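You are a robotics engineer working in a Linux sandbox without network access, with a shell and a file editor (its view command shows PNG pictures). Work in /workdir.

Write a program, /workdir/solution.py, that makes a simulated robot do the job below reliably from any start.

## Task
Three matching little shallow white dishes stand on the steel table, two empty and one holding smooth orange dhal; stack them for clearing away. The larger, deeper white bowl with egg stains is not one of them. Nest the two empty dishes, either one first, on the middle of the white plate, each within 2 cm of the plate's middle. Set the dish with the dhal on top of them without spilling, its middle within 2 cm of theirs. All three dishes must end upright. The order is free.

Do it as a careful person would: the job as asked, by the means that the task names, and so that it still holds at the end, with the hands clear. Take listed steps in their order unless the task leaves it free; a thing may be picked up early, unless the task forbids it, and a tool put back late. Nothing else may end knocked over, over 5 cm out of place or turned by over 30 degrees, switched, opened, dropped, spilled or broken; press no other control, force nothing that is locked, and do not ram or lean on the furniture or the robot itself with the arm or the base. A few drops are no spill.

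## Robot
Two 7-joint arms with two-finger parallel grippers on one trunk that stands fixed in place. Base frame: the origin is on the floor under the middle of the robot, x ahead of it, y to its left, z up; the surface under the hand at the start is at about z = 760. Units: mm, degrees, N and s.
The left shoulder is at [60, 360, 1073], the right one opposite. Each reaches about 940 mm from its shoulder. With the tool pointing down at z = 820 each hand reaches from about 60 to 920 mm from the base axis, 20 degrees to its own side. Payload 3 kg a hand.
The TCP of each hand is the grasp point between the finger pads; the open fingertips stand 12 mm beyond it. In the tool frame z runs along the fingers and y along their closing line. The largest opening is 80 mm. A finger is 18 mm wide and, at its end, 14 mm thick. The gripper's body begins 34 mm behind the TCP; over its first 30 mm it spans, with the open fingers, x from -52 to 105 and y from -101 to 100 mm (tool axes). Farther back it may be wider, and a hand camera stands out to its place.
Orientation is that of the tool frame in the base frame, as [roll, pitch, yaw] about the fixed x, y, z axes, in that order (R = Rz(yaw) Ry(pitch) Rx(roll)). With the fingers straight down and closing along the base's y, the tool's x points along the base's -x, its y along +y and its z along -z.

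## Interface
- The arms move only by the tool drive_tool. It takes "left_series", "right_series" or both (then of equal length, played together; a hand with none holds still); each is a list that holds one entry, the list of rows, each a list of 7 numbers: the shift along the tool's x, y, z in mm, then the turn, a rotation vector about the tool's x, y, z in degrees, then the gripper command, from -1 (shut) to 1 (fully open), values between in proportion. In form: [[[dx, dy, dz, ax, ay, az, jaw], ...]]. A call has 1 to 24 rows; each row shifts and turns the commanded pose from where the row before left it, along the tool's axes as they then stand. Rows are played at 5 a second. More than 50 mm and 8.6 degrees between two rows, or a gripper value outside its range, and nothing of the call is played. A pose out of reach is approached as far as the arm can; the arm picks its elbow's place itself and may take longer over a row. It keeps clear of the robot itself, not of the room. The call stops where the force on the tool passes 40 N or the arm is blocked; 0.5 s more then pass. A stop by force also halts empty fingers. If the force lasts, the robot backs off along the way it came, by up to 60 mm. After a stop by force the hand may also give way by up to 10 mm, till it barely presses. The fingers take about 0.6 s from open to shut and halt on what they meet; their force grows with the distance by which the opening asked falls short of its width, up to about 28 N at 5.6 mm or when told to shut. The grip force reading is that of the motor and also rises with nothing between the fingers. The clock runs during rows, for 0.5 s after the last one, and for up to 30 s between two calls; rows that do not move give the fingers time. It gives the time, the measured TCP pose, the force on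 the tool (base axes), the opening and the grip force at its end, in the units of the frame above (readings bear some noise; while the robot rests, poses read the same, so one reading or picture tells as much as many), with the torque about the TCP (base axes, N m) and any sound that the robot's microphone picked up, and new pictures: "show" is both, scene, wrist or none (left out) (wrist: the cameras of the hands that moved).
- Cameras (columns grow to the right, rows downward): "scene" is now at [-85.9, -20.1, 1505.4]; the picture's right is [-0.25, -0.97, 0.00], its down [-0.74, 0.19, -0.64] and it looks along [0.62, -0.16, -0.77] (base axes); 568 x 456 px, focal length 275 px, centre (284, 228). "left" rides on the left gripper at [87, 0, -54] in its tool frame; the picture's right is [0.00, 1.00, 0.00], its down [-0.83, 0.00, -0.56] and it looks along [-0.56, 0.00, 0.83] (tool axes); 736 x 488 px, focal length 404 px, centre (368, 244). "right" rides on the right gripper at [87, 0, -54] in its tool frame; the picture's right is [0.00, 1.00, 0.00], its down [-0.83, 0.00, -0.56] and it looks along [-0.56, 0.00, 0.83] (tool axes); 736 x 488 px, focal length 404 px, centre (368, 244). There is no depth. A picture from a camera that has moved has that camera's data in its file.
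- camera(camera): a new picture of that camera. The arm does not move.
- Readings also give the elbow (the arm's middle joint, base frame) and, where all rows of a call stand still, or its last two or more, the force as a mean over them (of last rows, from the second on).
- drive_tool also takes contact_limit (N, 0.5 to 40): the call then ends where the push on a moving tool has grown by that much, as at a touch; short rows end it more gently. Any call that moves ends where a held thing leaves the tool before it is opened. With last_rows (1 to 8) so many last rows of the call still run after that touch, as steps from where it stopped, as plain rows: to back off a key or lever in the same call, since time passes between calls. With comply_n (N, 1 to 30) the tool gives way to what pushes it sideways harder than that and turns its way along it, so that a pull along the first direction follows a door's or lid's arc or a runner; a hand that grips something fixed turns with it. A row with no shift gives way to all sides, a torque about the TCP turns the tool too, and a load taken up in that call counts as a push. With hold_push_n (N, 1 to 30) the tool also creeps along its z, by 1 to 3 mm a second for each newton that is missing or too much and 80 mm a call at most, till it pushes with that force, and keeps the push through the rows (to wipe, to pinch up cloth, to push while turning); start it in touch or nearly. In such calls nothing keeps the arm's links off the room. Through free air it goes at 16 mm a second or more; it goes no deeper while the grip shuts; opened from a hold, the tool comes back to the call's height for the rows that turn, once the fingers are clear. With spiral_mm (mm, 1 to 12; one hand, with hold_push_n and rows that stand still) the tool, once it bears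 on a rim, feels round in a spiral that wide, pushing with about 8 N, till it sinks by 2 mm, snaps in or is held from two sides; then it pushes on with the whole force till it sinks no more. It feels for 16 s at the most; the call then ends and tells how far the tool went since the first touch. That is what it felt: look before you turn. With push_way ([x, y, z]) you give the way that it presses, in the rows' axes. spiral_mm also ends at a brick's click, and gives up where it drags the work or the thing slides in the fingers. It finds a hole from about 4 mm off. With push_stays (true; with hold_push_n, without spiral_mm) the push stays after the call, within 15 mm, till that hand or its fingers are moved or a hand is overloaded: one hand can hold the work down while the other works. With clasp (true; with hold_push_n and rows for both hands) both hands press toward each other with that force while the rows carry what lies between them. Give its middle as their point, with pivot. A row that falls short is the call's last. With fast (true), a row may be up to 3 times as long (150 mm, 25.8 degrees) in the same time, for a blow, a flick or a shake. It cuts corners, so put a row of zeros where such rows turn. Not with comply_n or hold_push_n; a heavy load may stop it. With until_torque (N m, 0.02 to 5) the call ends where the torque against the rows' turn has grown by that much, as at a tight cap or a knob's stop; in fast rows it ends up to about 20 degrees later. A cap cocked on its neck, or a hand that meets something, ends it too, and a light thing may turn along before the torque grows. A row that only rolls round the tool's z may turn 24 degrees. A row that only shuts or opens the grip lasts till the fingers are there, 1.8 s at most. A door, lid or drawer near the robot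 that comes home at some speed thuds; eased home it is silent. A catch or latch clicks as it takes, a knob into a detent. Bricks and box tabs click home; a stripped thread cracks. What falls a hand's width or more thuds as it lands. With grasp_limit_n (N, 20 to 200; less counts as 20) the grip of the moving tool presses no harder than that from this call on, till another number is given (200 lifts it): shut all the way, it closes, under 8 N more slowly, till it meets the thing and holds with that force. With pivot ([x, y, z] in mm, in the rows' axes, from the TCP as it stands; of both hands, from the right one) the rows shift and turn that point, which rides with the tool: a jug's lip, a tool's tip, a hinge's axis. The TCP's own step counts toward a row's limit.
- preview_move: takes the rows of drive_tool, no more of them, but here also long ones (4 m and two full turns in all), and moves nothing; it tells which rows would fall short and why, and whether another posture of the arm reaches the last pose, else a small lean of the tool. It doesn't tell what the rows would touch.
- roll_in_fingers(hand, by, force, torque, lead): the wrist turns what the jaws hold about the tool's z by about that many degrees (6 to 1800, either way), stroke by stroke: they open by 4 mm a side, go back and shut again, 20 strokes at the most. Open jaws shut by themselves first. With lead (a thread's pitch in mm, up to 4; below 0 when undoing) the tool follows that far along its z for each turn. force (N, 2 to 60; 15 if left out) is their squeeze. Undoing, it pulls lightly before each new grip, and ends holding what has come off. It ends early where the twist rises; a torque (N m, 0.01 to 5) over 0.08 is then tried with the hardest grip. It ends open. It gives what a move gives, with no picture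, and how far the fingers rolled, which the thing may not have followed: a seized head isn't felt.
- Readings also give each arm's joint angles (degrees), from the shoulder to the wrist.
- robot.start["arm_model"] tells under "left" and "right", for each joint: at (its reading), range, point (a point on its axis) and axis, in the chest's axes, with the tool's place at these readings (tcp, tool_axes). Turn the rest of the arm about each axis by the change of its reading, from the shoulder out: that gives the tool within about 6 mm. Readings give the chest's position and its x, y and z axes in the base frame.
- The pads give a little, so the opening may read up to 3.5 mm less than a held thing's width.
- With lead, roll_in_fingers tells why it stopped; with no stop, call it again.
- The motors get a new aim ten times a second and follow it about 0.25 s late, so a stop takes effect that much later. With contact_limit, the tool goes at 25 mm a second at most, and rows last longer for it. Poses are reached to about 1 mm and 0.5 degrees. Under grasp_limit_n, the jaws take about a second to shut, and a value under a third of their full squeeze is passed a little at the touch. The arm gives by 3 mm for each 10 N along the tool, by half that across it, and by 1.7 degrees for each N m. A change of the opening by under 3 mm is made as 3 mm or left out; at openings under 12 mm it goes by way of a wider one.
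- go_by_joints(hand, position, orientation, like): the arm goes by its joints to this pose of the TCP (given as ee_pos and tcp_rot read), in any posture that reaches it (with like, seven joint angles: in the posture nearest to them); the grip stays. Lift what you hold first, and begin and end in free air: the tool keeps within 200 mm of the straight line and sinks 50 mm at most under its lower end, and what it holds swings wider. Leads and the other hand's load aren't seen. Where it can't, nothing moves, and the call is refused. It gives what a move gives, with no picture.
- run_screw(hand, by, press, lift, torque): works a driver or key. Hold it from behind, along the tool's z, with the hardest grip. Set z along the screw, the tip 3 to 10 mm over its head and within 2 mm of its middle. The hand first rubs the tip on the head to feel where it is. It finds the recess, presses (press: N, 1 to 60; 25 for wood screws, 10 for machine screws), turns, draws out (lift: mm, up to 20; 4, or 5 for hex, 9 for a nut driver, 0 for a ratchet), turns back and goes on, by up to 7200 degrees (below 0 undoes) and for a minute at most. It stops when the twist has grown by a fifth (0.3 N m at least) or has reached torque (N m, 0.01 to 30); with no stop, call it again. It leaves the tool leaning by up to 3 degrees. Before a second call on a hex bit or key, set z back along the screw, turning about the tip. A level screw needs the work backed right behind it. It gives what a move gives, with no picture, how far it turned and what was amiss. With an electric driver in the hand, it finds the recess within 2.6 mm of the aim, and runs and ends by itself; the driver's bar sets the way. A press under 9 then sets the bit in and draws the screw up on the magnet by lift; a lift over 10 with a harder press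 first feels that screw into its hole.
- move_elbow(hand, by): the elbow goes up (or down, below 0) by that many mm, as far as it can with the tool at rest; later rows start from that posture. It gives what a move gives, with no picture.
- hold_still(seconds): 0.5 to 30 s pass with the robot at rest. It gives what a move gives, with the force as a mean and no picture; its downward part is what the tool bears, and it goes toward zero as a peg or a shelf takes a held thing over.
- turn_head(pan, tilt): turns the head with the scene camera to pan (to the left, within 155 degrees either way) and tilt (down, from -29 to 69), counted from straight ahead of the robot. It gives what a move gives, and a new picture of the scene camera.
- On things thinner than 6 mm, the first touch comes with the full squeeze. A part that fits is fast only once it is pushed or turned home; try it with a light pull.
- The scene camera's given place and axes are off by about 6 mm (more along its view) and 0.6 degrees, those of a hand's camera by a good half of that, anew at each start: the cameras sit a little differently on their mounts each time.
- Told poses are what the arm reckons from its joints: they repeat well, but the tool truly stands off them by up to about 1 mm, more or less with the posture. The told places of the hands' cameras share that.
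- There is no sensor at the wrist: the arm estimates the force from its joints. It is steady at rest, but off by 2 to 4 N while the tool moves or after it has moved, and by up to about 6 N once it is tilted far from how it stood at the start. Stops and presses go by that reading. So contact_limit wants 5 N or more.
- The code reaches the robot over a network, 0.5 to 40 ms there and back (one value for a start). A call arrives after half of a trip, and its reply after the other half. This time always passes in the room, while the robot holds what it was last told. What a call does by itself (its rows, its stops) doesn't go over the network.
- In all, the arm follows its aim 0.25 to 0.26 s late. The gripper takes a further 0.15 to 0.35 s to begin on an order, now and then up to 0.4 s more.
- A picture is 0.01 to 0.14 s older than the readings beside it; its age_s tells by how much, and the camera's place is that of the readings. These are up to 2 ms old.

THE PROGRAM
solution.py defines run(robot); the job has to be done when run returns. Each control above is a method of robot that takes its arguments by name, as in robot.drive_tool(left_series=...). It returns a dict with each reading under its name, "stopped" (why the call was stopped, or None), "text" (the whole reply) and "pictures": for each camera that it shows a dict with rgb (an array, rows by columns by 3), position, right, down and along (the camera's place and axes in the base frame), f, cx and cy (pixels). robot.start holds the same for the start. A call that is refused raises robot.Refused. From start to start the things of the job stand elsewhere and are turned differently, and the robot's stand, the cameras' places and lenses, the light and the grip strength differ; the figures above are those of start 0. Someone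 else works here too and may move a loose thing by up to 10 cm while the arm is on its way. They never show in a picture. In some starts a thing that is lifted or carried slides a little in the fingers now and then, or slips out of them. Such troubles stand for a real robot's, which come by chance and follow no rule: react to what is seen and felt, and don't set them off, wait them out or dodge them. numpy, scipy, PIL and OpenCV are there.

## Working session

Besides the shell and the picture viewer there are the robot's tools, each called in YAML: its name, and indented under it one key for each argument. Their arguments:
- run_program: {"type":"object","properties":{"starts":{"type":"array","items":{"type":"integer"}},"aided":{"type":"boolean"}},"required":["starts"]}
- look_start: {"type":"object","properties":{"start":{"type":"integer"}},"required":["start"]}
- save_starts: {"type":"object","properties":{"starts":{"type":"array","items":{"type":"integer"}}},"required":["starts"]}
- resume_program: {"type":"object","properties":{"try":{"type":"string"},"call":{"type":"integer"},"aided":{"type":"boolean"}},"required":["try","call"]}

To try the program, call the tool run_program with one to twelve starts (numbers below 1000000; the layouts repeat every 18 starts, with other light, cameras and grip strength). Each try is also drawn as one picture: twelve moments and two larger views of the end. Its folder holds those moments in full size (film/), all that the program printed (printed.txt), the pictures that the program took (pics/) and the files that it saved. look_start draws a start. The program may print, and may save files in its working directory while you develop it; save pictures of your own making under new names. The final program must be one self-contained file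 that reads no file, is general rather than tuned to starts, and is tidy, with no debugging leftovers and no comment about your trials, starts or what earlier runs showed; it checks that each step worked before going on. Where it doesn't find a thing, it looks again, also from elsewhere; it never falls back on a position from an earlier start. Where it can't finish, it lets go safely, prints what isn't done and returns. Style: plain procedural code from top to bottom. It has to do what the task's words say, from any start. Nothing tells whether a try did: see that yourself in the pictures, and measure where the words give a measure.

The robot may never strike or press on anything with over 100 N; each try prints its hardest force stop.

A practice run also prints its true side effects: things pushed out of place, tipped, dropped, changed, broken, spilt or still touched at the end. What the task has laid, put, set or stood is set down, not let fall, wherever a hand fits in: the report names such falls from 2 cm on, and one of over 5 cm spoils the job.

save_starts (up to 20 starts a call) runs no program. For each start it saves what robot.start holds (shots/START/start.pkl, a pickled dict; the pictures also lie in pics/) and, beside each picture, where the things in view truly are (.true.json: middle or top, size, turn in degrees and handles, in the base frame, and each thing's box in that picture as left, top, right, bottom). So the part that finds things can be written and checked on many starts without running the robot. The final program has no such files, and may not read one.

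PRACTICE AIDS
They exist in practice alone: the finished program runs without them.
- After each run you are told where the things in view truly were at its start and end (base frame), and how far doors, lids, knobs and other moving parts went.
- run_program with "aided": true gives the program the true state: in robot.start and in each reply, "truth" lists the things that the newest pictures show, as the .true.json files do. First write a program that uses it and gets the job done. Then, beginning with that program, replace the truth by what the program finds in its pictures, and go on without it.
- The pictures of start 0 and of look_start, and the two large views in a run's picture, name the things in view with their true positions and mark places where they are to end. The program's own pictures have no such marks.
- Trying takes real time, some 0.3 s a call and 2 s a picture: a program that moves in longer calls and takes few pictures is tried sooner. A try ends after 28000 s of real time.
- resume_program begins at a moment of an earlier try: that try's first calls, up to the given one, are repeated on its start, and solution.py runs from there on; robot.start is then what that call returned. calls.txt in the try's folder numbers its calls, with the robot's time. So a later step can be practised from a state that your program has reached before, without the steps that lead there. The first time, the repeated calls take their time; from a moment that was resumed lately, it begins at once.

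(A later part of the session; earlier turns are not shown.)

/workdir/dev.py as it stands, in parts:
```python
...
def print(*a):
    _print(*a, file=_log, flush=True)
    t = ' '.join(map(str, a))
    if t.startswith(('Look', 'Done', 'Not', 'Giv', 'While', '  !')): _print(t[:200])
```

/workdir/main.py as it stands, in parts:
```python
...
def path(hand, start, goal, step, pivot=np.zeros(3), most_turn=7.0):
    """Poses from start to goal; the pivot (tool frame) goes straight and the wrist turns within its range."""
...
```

```bash
cd /workdir && cmp main.py solution.py && python3 -m pyflakes solution.py 2>&1 | head; grep -n "open(\|pickle\|truth\|import" solution.py
```

```text
python3.13: No module named pyflakes
7:from itertools import product
9:import cv2
10:import numpy as np
11:from scipy.ndimage import map_coordinates
12:from scipy.spatial.transform import Rotation
```

run_program:
  starts: [306,307,308,309,310,311,312,313,314]

```text
start 306: the program ran to its end; ended at 143 s after 101 calls; force stops 0; side effects: none; picture: runs/032_start306/film.png
truly, at the start (base frame, mm): dhal dish middle [843.0, 167.0, 778.0], turned -19.0 degrees; used plate middle [720.0, 0.0, 770.0], turned -91.0 degrees; dhal dish middle [542.0, 96.0, 778.0], turned 122.0 degrees; dhal dish middle [644.0, -267.0, 778.0], turned 105.0 degrees; oil brush middle [750.0, -345.0, 766.0], turned -78.0 degrees; egg middle [504.0, 512.0, 856.0], turned 1.0 degrees; egg middle [524.0, 493.0, 820.0], turned -7.0 degrees; dough crumb middle [670.0, 315.0, 761.0], turned -90.0 degrees; steel oil dish middle [890.0, -340.0, 784.0], turned -90.0 degrees; egg middle [562.0, 544.0, 820.0], turned 135.0 degrees; egg middle [534.0, 571.0, 840.0], turned -20.0 degrees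; steel turner middle [550.0, -600.0, 770.0], turned -90.0 degrees; egg middle [579.0, 523.0, 785.0], turned 149.0 degrees; egg middle [627.0, 519.0, 786.0], turned -135.0 degrees; steel basin middle [604.0, 561.0, 822.0], turned -90.0 degrees; fork middle [840.0, -480.0, 771.0], turned -2.0 degrees
truly, at the end (base frame, mm): dhal dish middle [721.0, 2.0, 804.0], turned -17.0 degrees; used plate middle [720.0, 0.0, 770.0], turned -91.0 degrees; dhal dish middle [721.0, 1.0, 784.0], turned 137.0 degrees; dhal dish middle [721.0, 1.0, 824.0], turned 107.0 degrees; egg middle [504.0, 512.0, 856.0], turned 1.0 degrees; egg middle [524.0, 493.0, 820.0], turned -7.0 degrees; egg middle [534.0, 571.0, 840.0], turned -20.0 degrees; egg middle [562.0, 544.0, 820.0], turned 135.0 degrees; egg middle [522.0, 633.0, 826.0], turned 90.0 degrees; egg middle [565.0, 609.0, 820.0], turned -18.0 degrees; egg middle [599.0, 481.0, 785.0], turned 173.0 degrees; steel basin middle [604.0, 561.0, 822.0], turned -90.0 degrees; steel turner middle [550.0, -600.0, 770.0], turned -90.0 degrees; egg middle [559.0, 659.0, 827.0], turned 163.0 degrees; egg middle [603.0, 564.0, 786.0], turned 80.0 degrees; egg middle [627.0, 519.0, 786.0], turned -135.0 degrees
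Done: the three dishes are stacked on the plate, the dhal on top.

start 307: the program ran to its end; ended at 181 s after 111 calls; force stops 0; side effects: none; picture: runs/032_start307/film.png
truly, at the start (base frame, mm): dhal dish middle [821.0, 146.0, 778.0], turned 166.0 degrees; used plate middle [762.0, -96.0, 770.0], turned 85.0 degrees; dhal dish middle [518.0, 105.0, 778.0], turned -8.0 degrees; dhal dish middle [510.0, -129.0, 778.0], turned -7.0 degrees; dough crumb middle [670.0, 315.0, 761.0], turned -90.0 degrees; dough crumb middle [691.0, 314.0, 761.0], turned -90.0 degrees; egg middle [504.0, 512.0, 856.0], turned 1.0 degrees; egg middle [641.0, 469.0, 785.0], turned 87.0 degrees; egg middle [599.0, 481.0, 785.0], turned 173.0 degrees; fried crumb middle [745.0, 371.0, 761.0], turned -90.0 degrees; egg middle [552.0, 481.0, 785.0], turned -166.0 degrees; egg middle [562.0, 544.0, 820.0], turned 135.0 degrees; egg middle [627.0, 519.0, 786.0], turned -135.0 degrees; egg middle [678.0, 510.0, 785.0], turned 119.0 degrees; egg middle [579.0, 523.0, 785.0], turned 149.0 degrees; egg middle [533.0, 571.0, 840.0], turned -20.0 degrees
truly, at the end (base frame, mm): dhal dish middle [765.0, -97.0, 784.0], turned 163.0 degrees; used plate middle [762.0, -96.0, 770.0], turned 85.0 degrees; dhal dish middle [765.0, -99.0, 804.0], turned -19.0 degrees; dhal dish middle [765.0, -97.0, 824.0], turned 25.0 degrees; egg middle [504.0, 512.0, 856.0], turned 1.0 degrees; egg middle [533.0, 571.0, 840.0], turned -20.0 degrees; egg middle [562.0, 544.0, 820.0], turned 135.0 degrees; steel turner middle [550.0, -600.0, 770.0], turned -90.0 degrees; egg middle [565.0, 609.0, 820.0], turned -18.0 degrees; steel basin middle [603.0, 561.0, 822.0],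 turned -90.0 degrees; egg middle [558.0, 659.0, 827.0], turned 163.0 degrees; egg middle [627.0, 519.0, 786.0], turned -135.0 degrees; egg middle [610.0, 629.0, 822.0], turned 93.0 degrees; egg middle [610.0, 670.0, 838.0], turned -32.0 degrees; egg middle [658.0, 551.0, 785.0], turned 64.0 degrees
Done: the three dishes are stacked on the plate, the dhal on top.

start 308: the program ran to its end; ended at 258 s after 149 calls; force stops 0; side effects: none; picture: runs/032_start308/film.png
truly, at the start (base frame, mm): dhal dish middle [693.0, 218.0, 778.0], turned -153.0 degrees; used plate middle [599.0, -12.0, 770.0], turned 176.0 degrees; dhal dish middle [351.0, 190.0, 778.0], turned -177.0 degrees; dhal dish middle [439.0, -216.0, 778.0], turned -106.0 degrees; dough crumb middle [541.0, 364.0, 761.0], turned -90.0 degrees; dough crumb middle [520.0, 365.0, 761.0], turned -90.0 degrees; oil brush middle [600.0, -295.0, 766.0], turned -78.0 degrees; steel oil dish middle [740.0, -290.0, 784.0], turned -90.0 degrees; fried crumb middle [595.0, 421.0, 761.0], turned -90.0 degrees; steel tongs middle [745.0, -76.0, 775.0], turned -93.0 degrees; square steel pan middle [690.0, 476.0, 810.0], turned -124.0 degrees; blue paper slip middle [636.0, 485.0, 760.0], its own corners [[629.0, 515.0, 760.0], [618.0, 459.0, 760.0], [643.0, 455.0, 760.0], [654.0, 511.0, 760.0]], 100% lying open; egg middle [528.0, 560.0, 785.0], turned 119.0 degrees; dough ball middle [876.0, -116.0, 781.0]; fork middle [690.0, -430.0, 771.0], turned -2.0 degrees; egg middle [477.0, 569.0, 786.0], turned -135.0 degrees
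truly, at the end (base frame, mm): dhal dish middle [599.0, -13.0, 784.0], turned -138.0 degrees; used plate middle [599.0, -12.0, 770.0], turned 176.0 degrees; dhal dish middle [600.0, -12.0, 804.0], turned 167.0 degrees; dhal dish middle [600.0, -14.0, 824.0], turned -75.0 degrees; egg middle [354.0, 562.0, 856.0], turned 1.0 degrees; egg middle [383.0, 621.0, 840.0], turned -20.0 degrees; egg middle [412.0, 594.0, 820.0], turned 135.0 degrees; steel turner middle [400.0, -550.0, 770.0], turned -90.0 degrees; egg middle [349.0, 640.0, 823.0], turned -55.0 degrees; steel basin middle [453.0, 611.0, 822.0], turned -90.0 degrees; egg middle [477.0, 569.0, 786.0], turned -135.0 degrees; egg middle [415.0, 659.0, 820.0], turned -18.0 degrees; egg middle [372.0, 683.0, 826.0], turned 90.0 degrees; egg middle [453.0, 614.0, 786.0], turned 80.0 degrees; egg middle [528.0, 560.0, 785.0], turned 119.0 degrees; egg middle [460.0, 679.0, 822.0], turned 93.0 degrees
Looking again: the dish is no longer where it was
Done: the three dishes are stacked on the plate, the dhal on top.

start 309: the program ran to its end; ended at 205 s after 128 calls; force stops 0; side effects: none; picture: runs/032_start309/film.png
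truly, at the start (base frame, mm): dhal dish middle [750.0, 100.0, 778.0], turned -90.0 degrees; used plate middle [726.0, -54.0, 770.0], turned -82.0 degrees; dhal dish middle [515.0, -15.0, 778.0], turned 45.0 degrees; dhal dish middle [533.0, -284.0, 778.0], turned 48.0 degrees; dough crumb middle [670.0, 265.0, 761.0], turned -90.0 degrees; egg middle [504.0, 462.0, 856.0], turned 1.0 degrees; oil brush middle [750.0, -395.0, 766.0], turned -78.0 degrees; egg middle [562.0, 494.0, 820.0], turned 135.0 degrees
truly, at the end (base frame, mm): dhal dish middle [726.0, -55.0, 784.0], turned -91.0 degrees; used plate middle [726.0, -54.0, 770.0], turned -82.0 degrees; dhal dish middle [725.0, -57.0, 804.0], turned 60.0 degrees; dhal dish middle [724.0, -59.0, 824.0], turned 78.0 degrees; egg middle [504.0, 462.0, 856.0], turned 1.0 degrees; egg middle [534.0, 521.0, 840.0], turned -20.0 degrees; egg middle [562.0, 494.0, 820.0], turned 135.0 degrees; egg middle [522.0, 583.0, 826.0], turned 90.0 degrees; egg middle [565.0, 559.0, 820.0], turned -18.0 degrees; egg middle [559.0, 609.0, 827.0], turned 163.0 degrees; steel basin middle [604.0, 511.0, 822.0], turned -90.0 degrees; egg middle [611.0, 579.0, 822.0], turned 93.0 degrees; steel turner middle [550.0, -650.0, 770.0], turned -90.0 degrees; egg middle [610.0, 620.0, 838.0], turned -32.0 degrees; egg middle [627.0, 469.0, 786.0], turned -135.0 degrees; egg middle [643.0, 549.0, 786.0], turned -30.0 degrees
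Looking again: the dish is no longer where it was
Done: the three dishes are stacked on the plate, the dhal on top.

start 310: the program ran to its end; ended at 222 s after 136 calls; force stops 0; side effects: none; picture: runs/032_start310/film.png
truly, at the start (base frame, mm): dhal dish middle [776.0, 135.0, 778.0], turned 35.0 degrees; used plate middle [754.0, -73.0, 770.0], turned 2.0 degrees; dhal dish middle [574.0, 119.0, 778.0], turned -37.0 degrees; dhal dish middle [537.0, -54.0, 778.0], turned -140.0 degrees; egg middle [504.0, 512.0, 856.0], turned 1.0 degrees; egg middle [524.0, 493.0, 820.0], turned -7.0 degrees; dough crumb middle [670.0, 315.0, 761.0], turned -90.0 degrees; egg middle [599.0, 481.0, 785.0], turned 173.0 degrees; egg middle [641.0, 469.0, 785.0], turned 87.0 degrees; egg middle [562.0, 544.0, 820.0], turned 135.0 degrees; egg middle [534.0, 571.0, 840.0], turned -20.0 degrees; egg middle [579.0, 523.0, 785.0], turned 149.0 degrees; oil brush middle [750.0, -345.0, 766.0], turned -78.0 degrees; egg middle [627.0, 519.0, 786.0], turned -135.0 degrees; steel basin middle [604.0, 561.0, 822.0], turned -90.0 degrees; egg middle [678.0, 510.0, 785.0], turned 119.0 degrees
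truly, at the end (base frame, mm): dhal dish middle [754.0, -73.0, 784.0], turned 35.0 degrees; used plate middle [754.0, -73.0, 770.0], turned 1.0 degrees; dhal dish middle [754.0, -71.0, 804.0], turned -24.0 degrees; dhal dish middle [752.0, -72.0, 824.0], turned -117.0 degrees; egg middle [504.0, 512.0, 856.0], turned 1.0 degrees; egg middle [534.0, 571.0, 840.0], turned -20.0 degrees; egg middle [562.0, 544.0, 820.0], turned 135.0 degrees; egg middle [522.0, 633.0, 826.0], turned 90.0 degrees; egg middle [565.0, 609.0, 820.0], turned -18.0 degrees; steel turner middle [550.0, -600.0, 770.0], turned -90.0 degrees; steel basin middle [604.0, 561.0, 822.0], turned -90.0 degrees; egg middle [559.0, 659.0, 827.0], turned 163.0 degrees; egg middle [603.0, 564.0, 786.0], turned 80.0 degrees; egg middle [627.0, 519.0, 786.0], turned -135.0 degrees; egg middle [611.0, 629.0, 822.0], turned 93.0 degrees; egg middle [610.0, 670.0, 838.0], turned -32.0 degrees
Looking again: the dish slipped out of the fingers
Done: the three dishes are stacked on the plate, the dhal on top.

start 311: the program ran to its end; ended at 164 s after 105 calls; force stops 0; side effects: none; picture: runs/032_start311/film.png
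truly, at the start (base frame, mm): dhal dish middle [785.0, 150.0, 778.0], turned 99.0 degrees; used plate middle [715.0, -138.0, 770.0], turned 88.0 degrees; dhal dish middle [537.0, 63.0, 778.0], turned 23.0 degrees; dhal dish middle [515.0, -222.0, 778.0], turned 19.0 degrees; egg middle [504.0, 512.0, 856.0], turned 1.0 degrees; egg middle [524.0, 493.0, 820.0], turned -7.0 degrees; oil brush middle [750.0, -345.0, 766.0], turned -78.0 degrees; dough crumb middle [670.0, 315.0, 761.0], turned -90.0 degrees; egg middle [599.0, 481.0, 785.0], turned 173.0 degrees; egg middle [641.0, 469.0, 785.0], turned 87.0 degrees; egg middle [562.0, 544.0, 820.0], turned 135.0 degrees; egg middle [534.0, 571.0, 840.0], turned -20.0 degrees; egg middle [579.0, 523.0, 785.0], turned 149.0 degrees; egg middle [532.0, 528.0, 785.0], turned 104.0 degrees; egg middle [627.0, 519.0, 786.0], turned -135.0 degrees; steel basin middle [604.0, 561.0, 822.0], turned -90.0 degrees
truly, at the end (base frame, mm): dhal dish middle [715.0, -139.0, 804.0], turned 67.0 degrees; used plate middle [715.0, -138.0, 770.0], turned 88.0 degrees; dhal dish middle [715.0, -139.0, 784.0], turned 40.0 degrees; dhal dish middle [715.0, -140.0, 824.0], turned 50.0 degrees; egg middle [504.0, 512.0, 856.0], turned 1.0 degrees; egg middle [534.0, 571.0, 840.0], turned -20.0 degrees; egg middle [562.0, 544.0, 820.0], turned 135.0 degrees; steel turner middle [550.0, -600.0, 770.0], turned -90.0 degrees; egg middle [565.0, 609.0, 820.0], turned -18.0 degrees; steel basin middle [604.0, 561.0, 822.0], turned -90.0 degrees; egg middle [559.0, 659.0, 827.0], turned 163.0 degrees; egg middle [627.0, 519.0, 786.0], turned -135.0 degrees; egg middle [611.0, 629.0, 822.0], turned 93.0 degrees; egg middle [610.0, 670.0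, 838.0], turned -32.0 degrees
Done: the three dishes are stacked on the plate, the dhal on top.

start 312: the program ran to its end; ended at 186 s after 124 calls; force stops 0; side effects: none; picture: runs/032_start312/film.png
truly, at the start (base frame, mm): dhal dish middle [759.0, 72.0, 778.0], turned -140.0 degrees; used plate middle [740.0, -144.0, 770.0], turned 114.0 degrees; dhal dish middle [519.0, -7.0, 778.0], turned 29.0 degrees; dhal dish middle [495.0, -385.0, 778.0], turned -8.0 degrees; dough crumb middle [670.0, 265.0, 761.0], turned -90.0 degrees; dough crumb middle [691.0, 264.0, 761.0], turned -90.0 degrees; fried crumb middle [745.0, 321.0, 761.0], turned -90.0 degrees; egg middle [599.0, 431.0, 785.0], turned 173.0 degrees; egg middle [504.0, 462.0, 856.0], turned 1.0 degrees; egg middle [678.0, 460.0, 785.0], turned 119.0 degrees; egg middle [627.0, 469.0, 786.0], turned -135.0 degrees; square steel pan middle [840.0, 376.0, 810.0], turned -124.0 degrees; egg middle [562.0, 494.0, 820.0], turned 135.0 degrees; blue paper slip middle [786.0, 385.0, 760.0], its own corners [[779.0, 415.0, 760.0], [768.0, 359.0, 760.0], [793.0, 355.0, 760.0], [804.0, 411.0, 760.0]], 100% lying open; steel basin middle [604.0, 511.0, 822.0], turned -90.0 degrees; egg middle [534.0, 521.0, 840.0], turned -20.0 degrees
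truly, at the end (base frame, mm): dhal dish middle [738.0, -144.0, 784.0], turned -145.0 degrees; used plate middle [740.0, -144.0, 770.0], turned 114.0 degrees; dhal dish middle [736.0, -145.0, 804.0], turned 30.0 degrees; dhal dish middle [736.0, -145.0, 824.0], turned 38.0 degrees; egg middle [504.0, 462.0, 856.0], turned 1.0 degrees; egg middle [534.0, 521.0, 840.0], turned -20.0 degrees; egg middle [562.0, 494.0, 820.0], turned 135.0 degrees; egg middle [522.0, 583.0, 826.0], turned 90.0 degrees; egg middle [565.0, 559.0, 820.0], turned -18.0 degrees; egg middle [559.0, 609.0, 827.0], turned 163.0 degrees; egg middle [579.0, 473.0, 785.0], turned 149.0 degrees; steel basin middle [604.0, 511.0, 822.0], turned -90.0 degrees; egg middle [599.0, 431.0, 785.0], turned 173.0 degrees; steel turner middle [550.0, -650.0, 770.0], turned -90.0 degrees; egg middle [611.0, 579.0, 822.0], turned 93.0 degrees; egg middle [603.0, 514.0, 786.0], turned 80.0 degrees
Looking again: the dish is no longer where it was
Done: the three dishes are stacked on the plate, the dhal on top.

start 313: the program ran to its end; ended at 170 s after 109 calls; force stops 0; side effects: none; picture: runs/032_start313/film.png
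truly, at the start (base frame, mm): dhal dish middle [812.0, 91.0, 778.0], turned 15.0 degrees; used plate middle [680.0, -100.0, 770.0], turned -90.0 degrees; dhal dish middle [494.0, 8.0, 778.0], turned 12.0 degrees; dhal dish middle [455.0, -238.0, 778.0], turned -169.0 degrees; egg middle [454.0, 462.0, 856.0], turned 1.0 degrees; egg middle [474.0, 443.0, 820.0], turned -7.0 degrees; dough crumb middle [620.0, 265.0, 761.0], turned -90.0 degrees; oil brush middle [700.0, -395.0, 766.0], turned -78.0 degrees; egg middle [549.0, 431.0, 785.0], turned 173.0 degrees; egg middle [591.0, 419.0, 785.0], turned 87.0 degrees; egg middle [512.0, 494.0, 820.0], turned 135.0 degrees; egg middle [484.0, 521.0, 840.0], turned -20.0 degrees; egg middle [529.0, 473.0, 785.0], turned 149.0 degrees; egg middle [577.0, 469.0, 786.0], turned -135.0 degrees; steel basin middle [554.0, 511.0, 822.0], turned -90.0 degrees; steel tongs middle [845.0, -176.0, 775.0], turned -93.0 degrees
truly, at the end (base frame, mm): dhal dish middle [680.0, -100.0, 804.0], turned -19.0 degrees; used plate middle [680.0, -100.0, 770.0], turned -90.0 degrees; dhal dish middle [681.0, -101.0, 784.0], turned 43.0 degrees; dhal dish middle [680.0, -100.0, 824.0], turned 148.0 degrees; egg middle [454.0, 462.0, 856.0], turned 1.0 degrees; egg middle [474.0, 443.0, 820.0], turned -7.0 degrees; egg middle [484.0, 521.0, 840.0], turned -20.0 degrees; egg middle [512.0, 494.0, 820.0], turned 135.0 degrees; egg middle [472.0, 583.0, 826.0], turned 90.0 degrees; egg middle [502.0, 431.0, 785.0], turned -166.0 degrees; egg middle [515.0, 559.0, 820.0], turned -18.0 degrees; steel basin middle [554.0, 511.0, 822.0], turned -90.0 degrees; egg middle [529.0, 473.0, 785.0], turned 149.0 degrees; egg middle [509.0,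 609.0, 827.0], turned 163.0 degrees; egg middle [549.0, 431.0, 785.0], turned 173.0 degrees; egg middle [561.0, 579.0, 822.0], turned 93.0 degrees
Done: the three dishes are stacked on the plate, the dhal on top.

start 314: the program ran to its end; ended at 255 s after 164 calls; force stops 0; side effects: none; picture: runs/032_start314/film.png
truly, at the start (base frame, mm): dhal dish middle [548.0, 865.0, 778.0], turned -118.0 degrees; used plate middle [642.0, 502.0, 770.0], turned -52.0 degrees; dhal dish middle [329.0, 446.0, 778.0], turned 7.0 degrees; dhal dish middle [600.0, 260.0, 778.0], turned -130.0 degrees; steel turner middle [848.0, 1.0, 770.0], turned -45.0 degrees; oil brush middle [810.0, 322.0, 766.0], turned -33.0 degrees; steel tongs middle [757.0, 580.0, 775.0], turned -48.0 degrees
truly, at the end (base frame, mm): dhal dish middle [642.0, 505.0, 804.0], turned -118.0 degrees; used plate middle [642.0, 502.0, 770.0], turned -52.0 degrees; dhal dish middle [642.0, 505.0, 784.0], turned -42.0 degrees; dhal dish middle [640.0, 507.0, 824.0], turned -114.0 degrees
Looking again: the dish slid in the fingers
Done: the three dishes are stacked on the plate, the dhal on top.
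```

run_program:
  starts: [315,316,317,318,319,320,321,322,323]

```text
start 315: the program ran to its end; ended at 164 s after 103 calls; force stops 0; side effects: none; picture: runs/033_start315/film.png
truly, at the start (base frame, mm): dhal dish middle [887.0, 109.0, 778.0], turned 46.0 degrees; used plate middle [794.0, -75.0, 770.0], turned -84.0 degrees; dhal dish middle [591.0, 81.0, 778.0], turned 133.0 degrees; dhal dish middle [589.0, -425.0, 778.0], turned -91.0 degrees; dough crumb middle [720.0, 265.0, 761.0], turned -90.0 degrees; dough crumb middle [741.0, 264.0, 761.0], turned -90.0 degrees; egg middle [554.0, 462.0, 856.0], turned 1.0 degrees; fried crumb middle [795.0, 321.0, 761.0], turned -90.0 degrees; egg middle [612.0, 494.0, 820.0], turned 135.0 degrees; egg middle [677.0, 469.0, 786.0], turned -135.0 degrees; egg middle [728.0, 460.0, 785.0], turned 119.0 degrees; egg middle [584.0, 520.0, 840.0], turned -20.0 degrees; steel basin middle [654.0, 511.0, 822.0], turned -90.0 degrees; blue paper slip middle [836.0, 385.0, 760.0], its own corners [[829.0, 415.0, 760.0], [818.0, 359.0, 760.0], [843.0, 355.0, 760.0], [854.0, 411.0, 760.0]], 100% lying open; square steel pan middle [890.0, 376.0, 810.0], turned -124.0 degrees; egg middle [708.0, 501.0, 785.0], turned 64.0 degrees
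truly, at the end (base frame, mm): dhal dish middle [795.0, -75.0, 784.0], turned 48.0 degrees; used plate middle [794.0, -75.0, 770.0], turned -84.0 degrees; dhal dish middle [795.0, -74.0, 804.0], turned 117.0 degrees; dhal dish middle [795.0, -74.0, 824.0], turned -91.0 degrees; egg middle [554.0, 462.0, 856.0], turned 1.0 degrees; egg middle [584.0, 520.0, 840.0], turned -20.0 degrees; egg middle [572.0, 583.0, 826.0], turned 90.0 degrees; egg middle [612.0, 494.0, 820.0], turned 135.0 degrees; egg middle [615.0, 559.0, 820.0], turned -18.0 degrees; egg middle [609.0, 609.0, 827.0], turned 163.0 degrees; steel basin middle [654.0, 511.0, 822.0], turned -90.0 degrees; egg middle [649.0, 431.0, 785.0], turned 173.0 degrees; steel turner middle [600.0, -650.0, 770.0], turned -90.0 degrees; egg middle [661.0, 579.0, 822.0], turned 93.0 degrees; egg middle [653.0, 514.0, 786.0], turned 80.0 degrees; egg middle [660.0, 620.0, 838.0], turned -32.0 degrees
Done: the three dishes are stacked on the plate, the dhal on top.

start 316: the program ran to its end; ended at 209 s after 134 calls; force stops 0; side effects: none; picture: runs/033_start316/film.png
truly, at the start (base frame, mm): dhal dish middle [815.0, 158.0, 778.0], turned -153.0 degrees; used plate middle [695.0, -33.0, 770.0], turned 1.0 degrees; dhal dish middle [492.0, 43.0, 778.0], turned -79.0 degrees; dhal dish middle [491.0, -184.0, 778.0], turned -10.0 degrees; egg middle [454.0, 512.0, 856.0], turned 1.0 degrees; dough crumb middle [620.0, 315.0, 761.0], turned -90.0 degrees; dough crumb middle [641.0, 314.0, 761.0], turned -90.0 degrees; egg middle [512.0, 544.0, 820.0], turned 135.0 degrees; egg middle [529.0, 523.0, 785.0], turned 149.0 degrees; egg middle [484.0, 571.0, 840.0], turned -20.0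 degrees; egg middle [577.0, 519.0, 786.0], turned -135.0 degrees; steel basin middle [554.0, 561.0, 822.0], turned -90.0 degrees; egg middle [628.0, 510.0, 785.0], turned 119.0 degrees; oil brush middle [700.0, -345.0, 766.0], turned -78.0 degrees; egg middle [553.0, 564.0, 786.0], turned 80.0 degrees; egg middle [608.0, 551.0, 785.0], turned 64.0 degrees
truly, at the end (base frame, mm): dhal dish middle [695.0, -35.0, 804.0], turned -155.0 degrees; used plate middle [695.0, -33.0, 770.0], turned 1.0 degrees; dhal dish middle [696.0, -35.0, 784.0], turned -94.0 degrees; dhal dish middle [695.0, -35.0, 824.0], turned 7.0 degrees; egg middle [454.0, 512.0, 856.0], turned 1.0 degrees; egg middle [484.0, 571.0, 840.0], turned -20.0 degrees; egg middle [512.0, 544.0, 820.0], turned 135.0 degrees; egg middle [472.0, 633.0, 826.0], turned 90.0 degrees; egg middle [515.0, 609.0, 820.0], turned -18.0 degrees; steel basin middle [554.0, 561.0, 822.0], turned -90.0 degrees; steel turner middle [500.0, -600.0, 770.0], turned -90.0 degrees; egg middle [509.0, 659.0, 827.0], turned 163.0 degrees; egg middle [577.0, 519.0, 786.0], turned -135.0 degrees; egg middle [553.0, 564.0, 786.0], turned 80.0 degrees; egg middle [561.0, 629.0, 822.0], turned 93.0 degrees; egg middle [560.0, 670.0, 838.0], turned -32.0 degrees
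Looking again: the dish slid in the fingers
Done: the three dishes are stacked on the plate, the dhal on top.

start 317: the program ran to its end; ended at 202 s after 130 calls; force stops 0; side effects: none; picture: runs/033_start317/film.png
truly, at the start (base frame, mm): dhal dish middle [696.0, 73.0, 778.0], turned -164.0 degrees; used plate middle [751.0, -101.0, 770.0], turned -178.0 degrees; dhal dish middle [515.0, 2.0, 778.0], turned 9.0 degrees; dhal dish middle [513.0, -389.0, 778.0], turned -143.0 degrees; dough crumb middle [670.0, 265.0, 761.0], turned -90.0 degrees; oil brush middle [750.0, -395.0, 766.0], turned -78.0 degrees; dough crumb middle [691.0, 264.0, 761.0], turned -90.0 degrees; steel turner middle [550.0, -650.0, 770.0], turned -90.0 degrees; egg middle [504.0, 462.0, 856.0], turned 1.0 degrees; steel oil dish middle [890.0, -390.0, 784.0], turned -90.0 degrees; egg middle [562.0, 494.0, 820.0], turned 135.0 degrees; egg middle [627.0, 469.0, 786.0], turned -135.0 degrees; egg middle [678.0, 460.0, 785.0], turned 119.0 degrees; egg middle [534.0, 521.0, 840.0], turned -20.0 degrees; fork middle [840.0, -530.0, 771.0], turned -2.0 degrees; blue paper slip middle [786.0, 385.0, 760.0], its own corners [[779.0, 415.0, 760.0], [768.0, 359.0, 760.0], [793.0, 355.0, 760.0], [804.0, 411.0, 760.0]], 100% lying open
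truly, at the end (base frame, mm): dhal dish middle [749.0, -99.0, 784.0], turned -171.0 degrees; used plate middle [751.0, -101.0, 770.0], turned -178.0 degrees; dhal dish middle [749.0, -101.0, 804.0], turned 38.0 degrees; dhal dish middle [750.0, -102.0, 824.0], turned -91.0 degrees; egg middle [504.0, 462.0, 856.0], turned 1.0 degrees; egg middle [534.0, 521.0, 840.0], turned -20.0 degrees; egg middle [562.0, 494.0, 820.0], turned 135.0 degrees; egg middle [522.0, 583.0, 826.0], turned 90.0 degrees; egg middle [565.0, 559.0, 820.0], turned -18.0 degrees; egg middle [559.0, 609.0, 827.0], turned 163.0 degrees; egg middle [579.0, 473.0, 785.0], turned 149.0 degrees; steel basin middle [604.0, 511.0, 822.0], turned -90.0 degrees; egg middle [599.0, 431.0, 785.0], turned 173.0 degrees; steel turner middle [550.0, -650.0, 770.0], turned -90.0 degrees; egg middle [611.0, 579.0, 822.0], turned 93.0 degrees; egg middle [603.0, 514.0, 786.0], turned 80.0 degrees
Looking again: the dish slid in the fingers
Done: the three dishes are stacked on the plate, the dhal on top.

start 318: the program ran to its end; ended at 160 s after 108 calls; force stops 0; side effects: none; picture: runs/033_start318/film.png
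truly, at the start (base frame, mm): dhal dish middle [884.0, 187.0, 778.0], turned -93.0 degrees; used plate middle [780.0, 0.0, 770.0], turned -90.0 degrees; dhal dish middle [587.0, 98.0, 778.0], turned -155.0 degrees; dhal dish middle [584.0, -310.0, 778.0], turned 65.0 degrees; egg middle [554.0, 562.0, 856.0], turned 1.0 degrees; egg middle [574.0, 543.0, 820.0], turned -7.0 degrees; dough crumb middle [720.0, 365.0, 761.0], turned -90.0 degrees; oil brush middle [800.0, -295.0, 766.0], turned -78.0 degrees; egg middle [649.0, 531.0, 785.0], turned 173.0 degrees; egg middle [691.0, 519.0, 785.0], turned 87.0 degrees; steel turner middle [600.0, -550.0, 770.0], turned -90.0 degrees; egg middle [613.0, 594.0, 820.0], turned 135.0 degrees; egg middle [584.0, 620.0, 840.0], turned -20.0 degrees; egg middle [629.0, 572.0, 785.0], turned 149.0 degrees; egg middle [677.0, 569.0, 786.0], turned -135.0 degrees; steel basin middle [654.0, 611.0, 822.0], turned -90.0 degrees
truly, at the end (base frame, mm): dhal dish middle [782.0, 2.0, 784.0], turned -104.0 degrees; used plate middle [780.0, 0.0, 770.0], turned -90.0 degrees; dhal dish middle [782.0, 0.0, 804.0], turned -124.0 degrees; dhal dish middle [783.0, 1.0, 824.0], turned 68.0 degrees; egg middle [554.0, 562.0, 856.0], turned 1.0 degrees; egg middle [584.0, 620.0, 840.0], turned -20.0 degrees; egg middle [613.0, 594.0, 820.0], turned 135.0 degrees; steel turner middle [600.0, -550.0, 770.0], turned -90.0 degrees; egg middle [649.0, 531.0, 785.0], turned 173.0 degrees; egg middle [615.0, 659.0, 820.0], turned -18.0 degrees; steel basin middle [654.0, 611.0, 822.0], turned -90.0 degrees
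Done: the three dishes are stacked on the plate, the dhal on top.

start 319: the program ran to its end; ended at 280 s after 167 calls; force stops 0; side effects: none; picture: runs/033_start319/film.png
truly, at the start (base frame, mm): dhal dish middle [861.0, 60.0, 778.0], turned 101.0 degrees; used plate middle [730.0, -100.0, 770.0], turned -90.0 degrees; dhal dish middle [515.0, -63.0, 778.0], turned 89.0 degrees; dhal dish middle [545.0, -348.0, 778.0], turned -81.0 degrees; dough crumb middle [670.0, 265.0, 761.0], turned -90.0 degrees; dough crumb middle [691.0, 264.0, 761.0], turned -90.0 degrees; oil brush middle [750.0, -395.0, 766.0], turned -78.0 degrees; fried crumb middle [745.0, 321.0, 761.0], turned -90.0 degrees; square steel pan middle [840.0, 376.0, 810.0], turned -124.0 degrees; steel turner middle [550.0, -650.0, 770.0], turned -90.0 degrees; blue paper slip middle [786.0, 385.0, 760.0], its own corners [[779.0, 415.0, 760.0], [768.0, 359.0, 760.0], [793.0, 355.0, 760.0], [804.0, 411.0, 760.0]], 100% lying open; egg middle [504.0, 462.0, 856.0], turned 1.0 degrees; egg middle [678.0, 460.0, 785.0], turned 119.0 degrees; egg middle [627.0, 469.0, 786.0], turned -135.0 degrees; steel oil dish middle [890.0, -390.0, 784.0], turned -90.0 degrees; egg middle [562.0, 494.0, 820.0], turned 135.0 degrees
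truly, at the end (base frame, mm): dhal dish middle [732.0, -102.0, 784.0], turned 85.0 degrees; used plate middle [730.0, -100.0, 770.0], turned -90.0 degrees; dhal dish middle [734.0, -99.0, 804.0], turned 104.0 degrees; dhal dish middle [734.0, -100.0, 824.0], turned -140.0 degrees; egg middle [504.0, 462.0, 856.0], turned 1.0 degrees; egg middle [534.0, 521.0, 840.0], turned -20.0 degrees; egg middle [562.0, 494.0, 820.0], turned 135.0 degrees; egg middle [522.0, 583.0, 826.0], turned 90.0 degrees; egg middle [565.0, 559.0, 820.0], turned -18.0 degrees; egg middle [559.0, 609.0, 827.0], turned 163.0 degrees; steel basin middle [604.0, 511.0, 822.0], turned -90.0 degrees; egg middle [599.0, 431.0, 785.0], turned 173.0 degrees; steel turner middle [550.0, -650.0, 770.0], turned -90.0 degrees; egg middle [611.0, 579.0, 822.0], turned 93.0 degrees; egg middle [603.0, 514.0, 786.0], turned 80.0 degrees; egg middle [610.0, 620.0, 838.0], turned -32.0 degrees
Looking again: the dish slid in the fingers
Looking again: the dish is no longer where it was
Done: the three dishes are stacked on the plate, the dhal on top.

start 320: the program ran to its end; ended at 170 s after 107 calls; force stops 0; side effects: none; picture: runs/033_start320/film.png
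truly, at the start (base frame, mm): dhal dish middle [830.0, 224.0, 778.0], turned 125.0 degrees; used plate middle [671.0, -26.0, 770.0], turned -179.0 degrees; dhal dish middle [479.0, 125.0, 778.0], turned -142.0 degrees; dhal dish middle [500.0, -59.0, 778.0], turned 62.0 degrees; oil brush middle [700.0, -295.0, 766.0], turned -78.0 degrees; dough crumb middle [620.0, 365.0, 761.0], turned -90.0 degrees; steel tongs middle [845.0, -76.0, 775.0], turned -93.0 degrees; egg middle [454.0, 562.0, 856.0], turned 1.0 degrees; steel oil dish middle [840.0, -290.0, 784.0], turned -90.0 degrees; egg middle [512.0, 594.0, 820.0], turned 135.0 degrees; steel turner middle [500.0, -550.0, 770.0], turned -90.0 degrees; egg middle [529.0, 573.0, 785.0], turned 149.0 degrees; egg middle [483.0, 621.0, 840.0], turned -20.0 degrees; egg middle [577.0, 569.0, 786.0], turned -135.0 degrees
truly, at the end (base frame, mm): dhal dish middle [673.0, -27.0, 804.0], turned 126.0 degrees; used plate middle [671.0, -26.0, 770.0], turned -179.0 degrees; dhal dish middle [672.0, -26.0, 784.0], turned -140.0 degrees; dhal dish middle [674.0, -26.0, 824.0], turned 32.0 degrees; egg middle [454.0, 562.0, 856.0], turned 1.0 degrees; egg middle [483.0, 621.0, 840.0], turned -20.0 degrees; egg middle [449.0, 640.0, 823.0], turned -55.0 degrees; egg middle [512.0, 594.0, 820.0], turned 135.0 degrees; steel turner middle [500.0, -550.0, 770.0], turned -90.0 degrees; egg middle [472.0, 683.0, 826.0], turned 90.0 degrees; steel basin middle [553.0, 611.0, 822.0], turned -90.0 degrees; egg middle [515.0, 659.0, 820.0], turned -18.0 degrees; egg middle [577.0, 569.0, 786.0], turned -135.0 degrees; egg middle [553.0, 614.0, 786.0], turned 80.0 degrees; egg middle [508.0, 709.0, 827.0], turned 163.0 degrees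; dough crumb middle [620.0, 365.0, 761.0], turned -90.0 degrees
Done: the three dishes are stacked on the plate, the dhal on top.

start 321: the program ran to its end; ended at 161 s after 105 calls; force stops 0; side effects: none; picture: runs/033_start321/film.png
truly, at the start (base frame, mm): dhal dish middle [844.0, 174.0, 778.0], turned -105.0 degrees; used plate middle [730.0, 0.0, 770.0], turned -90.0 degrees; dhal dish middle [567.0, 85.0, 778.0], turned 135.0 degrees; dhal dish middle [513.0, -222.0, 778.0], turned -31.0 degrees; dough crumb middle [670.0, 365.0, 761.0], turned -90.0 degrees; dough crumb middle [691.0, 364.0, 761.0], turned -90.0 degrees; oil brush middle [750.0, -295.0, 766.0], turned -78.0 degrees; fried crumb middle [745.0, 421.0, 761.0], turned -90.0 degrees; egg middle [504.0, 562.0, 856.0], turned 1.0 degrees; steel turner middle [550.0, -550.0, 770.0], turned -90.0 degrees; egg middle [627.0, 569.0, 786.0], turned -135.0 degrees; egg middle [563.0, 594.0, 820.0], turned 135.0 degrees; egg middle [678.0, 560.0, 785.0], turned 119.0 degrees; blue paper slip middle [786.0, 485.0, 760.0], its own corners [[779.0, 515.0, 760.0], [768.0, 459.0, 760.0], [793.0, 455.0, 760.0], [804.0, 511.0, 760.0]], 100% lying open; square steel pan middle [840.0, 476.0, 810.0], turned -124.0 degrees; steel oil dish middle [890.0, -290.0, 784.0], turned -90.0 degrees
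truly, at the end (base frame, mm): dhal dish middle [729.0, 0.0, 804.0], turned -123.0 degrees; used plate middle [730.0, 0.0, 770.0], turned -90.0 degrees; dhal dish middle [730.0, 0.0, 784.0], turned 135.0 degrees; dhal dish middle [731.0, 3.0, 824.0], turned -16.0 degrees; egg middle [504.0, 562.0, 856.0], turned 1.0 degrees; egg middle [534.0, 621.0, 840.0], turned -20.0 degrees; egg middle [563.0, 594.0, 820.0], turned 135.0 degrees; steel turner middle [550.0, -550.0, 770.0], turned -90.0 degrees; egg middle [522.0, 683.0, 826.0], turned 90.0 degrees; steel basin middle [604.0, 611.0, 822.0], turned -90.0 degrees; egg middle [627.0, 569.0, 786.0], turned -135.0 degrees; egg middle [603.0, 614.0, 786.0], turned 80.0 degrees; egg middle [611.0, 679.0, 822.0], turned 93.0 degrees
Done: the three dishes are stacked on the plate, the dhal on top.

start 322: the program ran to its end; ended at 457 s after 294 calls; force stops 0; side effects: none; picture: runs/033_start322/film.png
truly, at the start (base frame, mm): dhal dish middle [831.0, 185.0, 778.0], turned -51.0 degrees; used plate middle [800.0, -61.0, 770.0], turned 12.0 degrees; dhal dish middle [570.0, 47.0, 778.0], turned 104.0 degrees; dhal dish middle [597.0, -179.0, 778.0], turned 82.0 degrees; oil brush middle [800.0, -295.0, 766.0], turned -78.0 degrees; steel turner middle [600.0, -550.0, 770.0], turned -90.0 degrees; egg middle [554.0, 562.0, 856.0], turned 1.0 degrees; dough crumb middle [720.0, 365.0, 761.0], turned -90.0 degrees; egg middle [613.0, 594.0, 820.0], turned 135.0 degrees; egg middle [584.0, 620.0, 840.0], turned -20.0 degrees; steel oil dish middle [940.0, -290.0, 784.0], turned -90.0 degrees; egg middle [677.0, 569.0, 786.0], turned -135.0 degrees; steel basin middle [654.0, 611.0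, 822.0], turned -90.0 degrees; fork middle [890.0, -430.0, 771.0], turned -2.0 degrees
truly, at the end (base frame, mm): dhal dish middle [800.0, -61.0, 784.0], turned -45.0 degrees; used plate middle [800.0, -61.0, 770.0], turned 12.0 degrees; dhal dish middle [799.0, -61.0, 804.0], turned 143.0 degrees; dhal dish middle [799.0, -59.0, 824.0], turned 52.0 degrees; egg middle [554.0, 562.0, 856.0], turned 1.0 degrees; egg middle [584.0, 620.0, 840.0], turned -20.0 degrees; steel turner middle [600.0, -550.0, 770.0], turned -90.0 degrees; egg middle [613.0, 594.0, 820.0], turned 135.0 degrees; egg middle [649.0, 531.0, 785.0], turned 173.0 degrees; egg middle [615.0, 659.0, 820.0], turned -18.0 degrees; steel basin middle [654.0, 611.0, 822.0], turned -90.0 degrees
Looking again: the dish slipped out of the fingers
Looking again: the dish did not go down into its place
Done: the three dishes are stacked on the plate, the dhal on top.

start 323: the program ran to its end; ended at 250 s after 136 calls; force stops 0; side effects: none; picture: runs/033_start323/film.png
truly, at the start (base frame, mm): dhal dish middle [847.0, 58.0, 778.0], turned -109.0 degrees; used plate middle [780.0, -100.0, 770.0], turned -90.0 degrees; dhal dish middle [553.0, -35.0, 778.0], turned -35.0 degrees; dhal dish middle [611.0, -200.0, 778.0], turned -73.0 degrees; dough crumb middle [720.0, 265.0, 761.0], turned -90.0 degrees; egg middle [554.0, 462.0, 856.0], turned 1.0 degrees; egg middle [574.0, 443.0, 820.0], turned -7.0 degrees; dough crumb middle [741.0, 264.0, 761.0], turned -90.0 degrees; egg middle [691.0, 419.0, 785.0], turned 87.0 degrees; egg middle [649.0, 431.0, 785.0], turned 173.0 degrees; egg middle [612.0, 494.0, 820.0], turned 135.0 degrees; egg middle [629.0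, 472.0, 785.0], turned 149.0 degrees; egg middle [584.0, 520.0, 840.0], turned -20.0 degrees; egg middle [677.0, 469.0, 786.0], turned -135.0 degrees; egg middle [582.0, 478.0, 785.0], turned 104.0 degrees; egg middle [728.0, 460.0, 785.0], turned 119.0 degrees
truly, at the end (base frame, mm): dhal dish middle [780.0, -100.0, 784.0], turned -70.0 degrees; used plate middle [780.0, -100.0, 770.0], turned -90.0 degrees; dhal dish middle [780.0, -100.0, 804.0], turned -96.0 degrees; dhal dish middle [780.0, -99.0, 824.0], turned -87.0 degrees; egg middle [554.0, 462.0, 856.0], turned 1.0 degrees; egg middle [584.0, 520.0, 840.0], turned -20.0 degrees; egg middle [572.0, 583.0, 826.0], turned 90.0 degrees; egg middle [612.0, 494.0, 820.0], turned 135.0 degrees; egg middle [615.0, 559.0, 820.0], turned -18.0 degrees; egg middle [609.0, 609.0, 827.0], turned 163.0 degrees; steel basin middle [654.0, 511.0, 822.0], turned -90.0 degrees; egg middle [649.0, 431.0, 785.0], turned 173.0 degrees; steel turner middle [600.0, -650.0, 770.0], turned -90.0 degrees; egg middle [661.0, 579.0, 822.0], turned 93.0 degrees; egg middle [653.0, 514.0, 786.0], turned 80.0 degrees; egg middle [660.0, 620.0, 838.0], turned -32.0 degrees
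Looking again: the dish slipped out of the fingers
Done: the three dishes are stacked on the plate, the dhal on top.
```

```bash
cd /workdir && python3 - <<'EOF'
import glob, os
from PIL import Image, ImageDraw
ds = sorted(glob.glob('runs/03[23]_start3*'))
im = Image.new('RGB', (6*250, 3*250))
for i, d in enumerate(ds):
    f = sorted(glob.glob(d + '/pics/*.png'))[-1]
    a = Image.open(f).convert('RGB').crop((218, 74, 518, 374)).rotate(180).resize((250, 250))
    ImageDraw.Draw(a).text((4, 4), d[-3:], fill=(255, 255, 0))
    im.paste(a, ((i % 6)*250, (i//6)*250))
im.save('ends.png')
fs = sorted(glob.glob('runs/033_start322/pics/*.png'))[3:]
print(len(fs))
W, H, C = 230, 152, 8
sheet = Image.new('RGB', (W*C, H*((len(fs)+C-1)//C)))
for i, f in enumerate(fs):
    a = Image.open(f).convert('RGB').rotate(180).resize((W, H)); ImageDraw.Draw(a).text((3, 3), os.path.basename(f)[:-4], fill=(255, 255, 0))
    sheet.paste(a, ((i % C)*W, (i//C)*H))
sheet.crop((0, 0, W*C, H*10)).save('s322.png')
EOF
cmp main.py solution.py && echo same
```

```text
94
same
```

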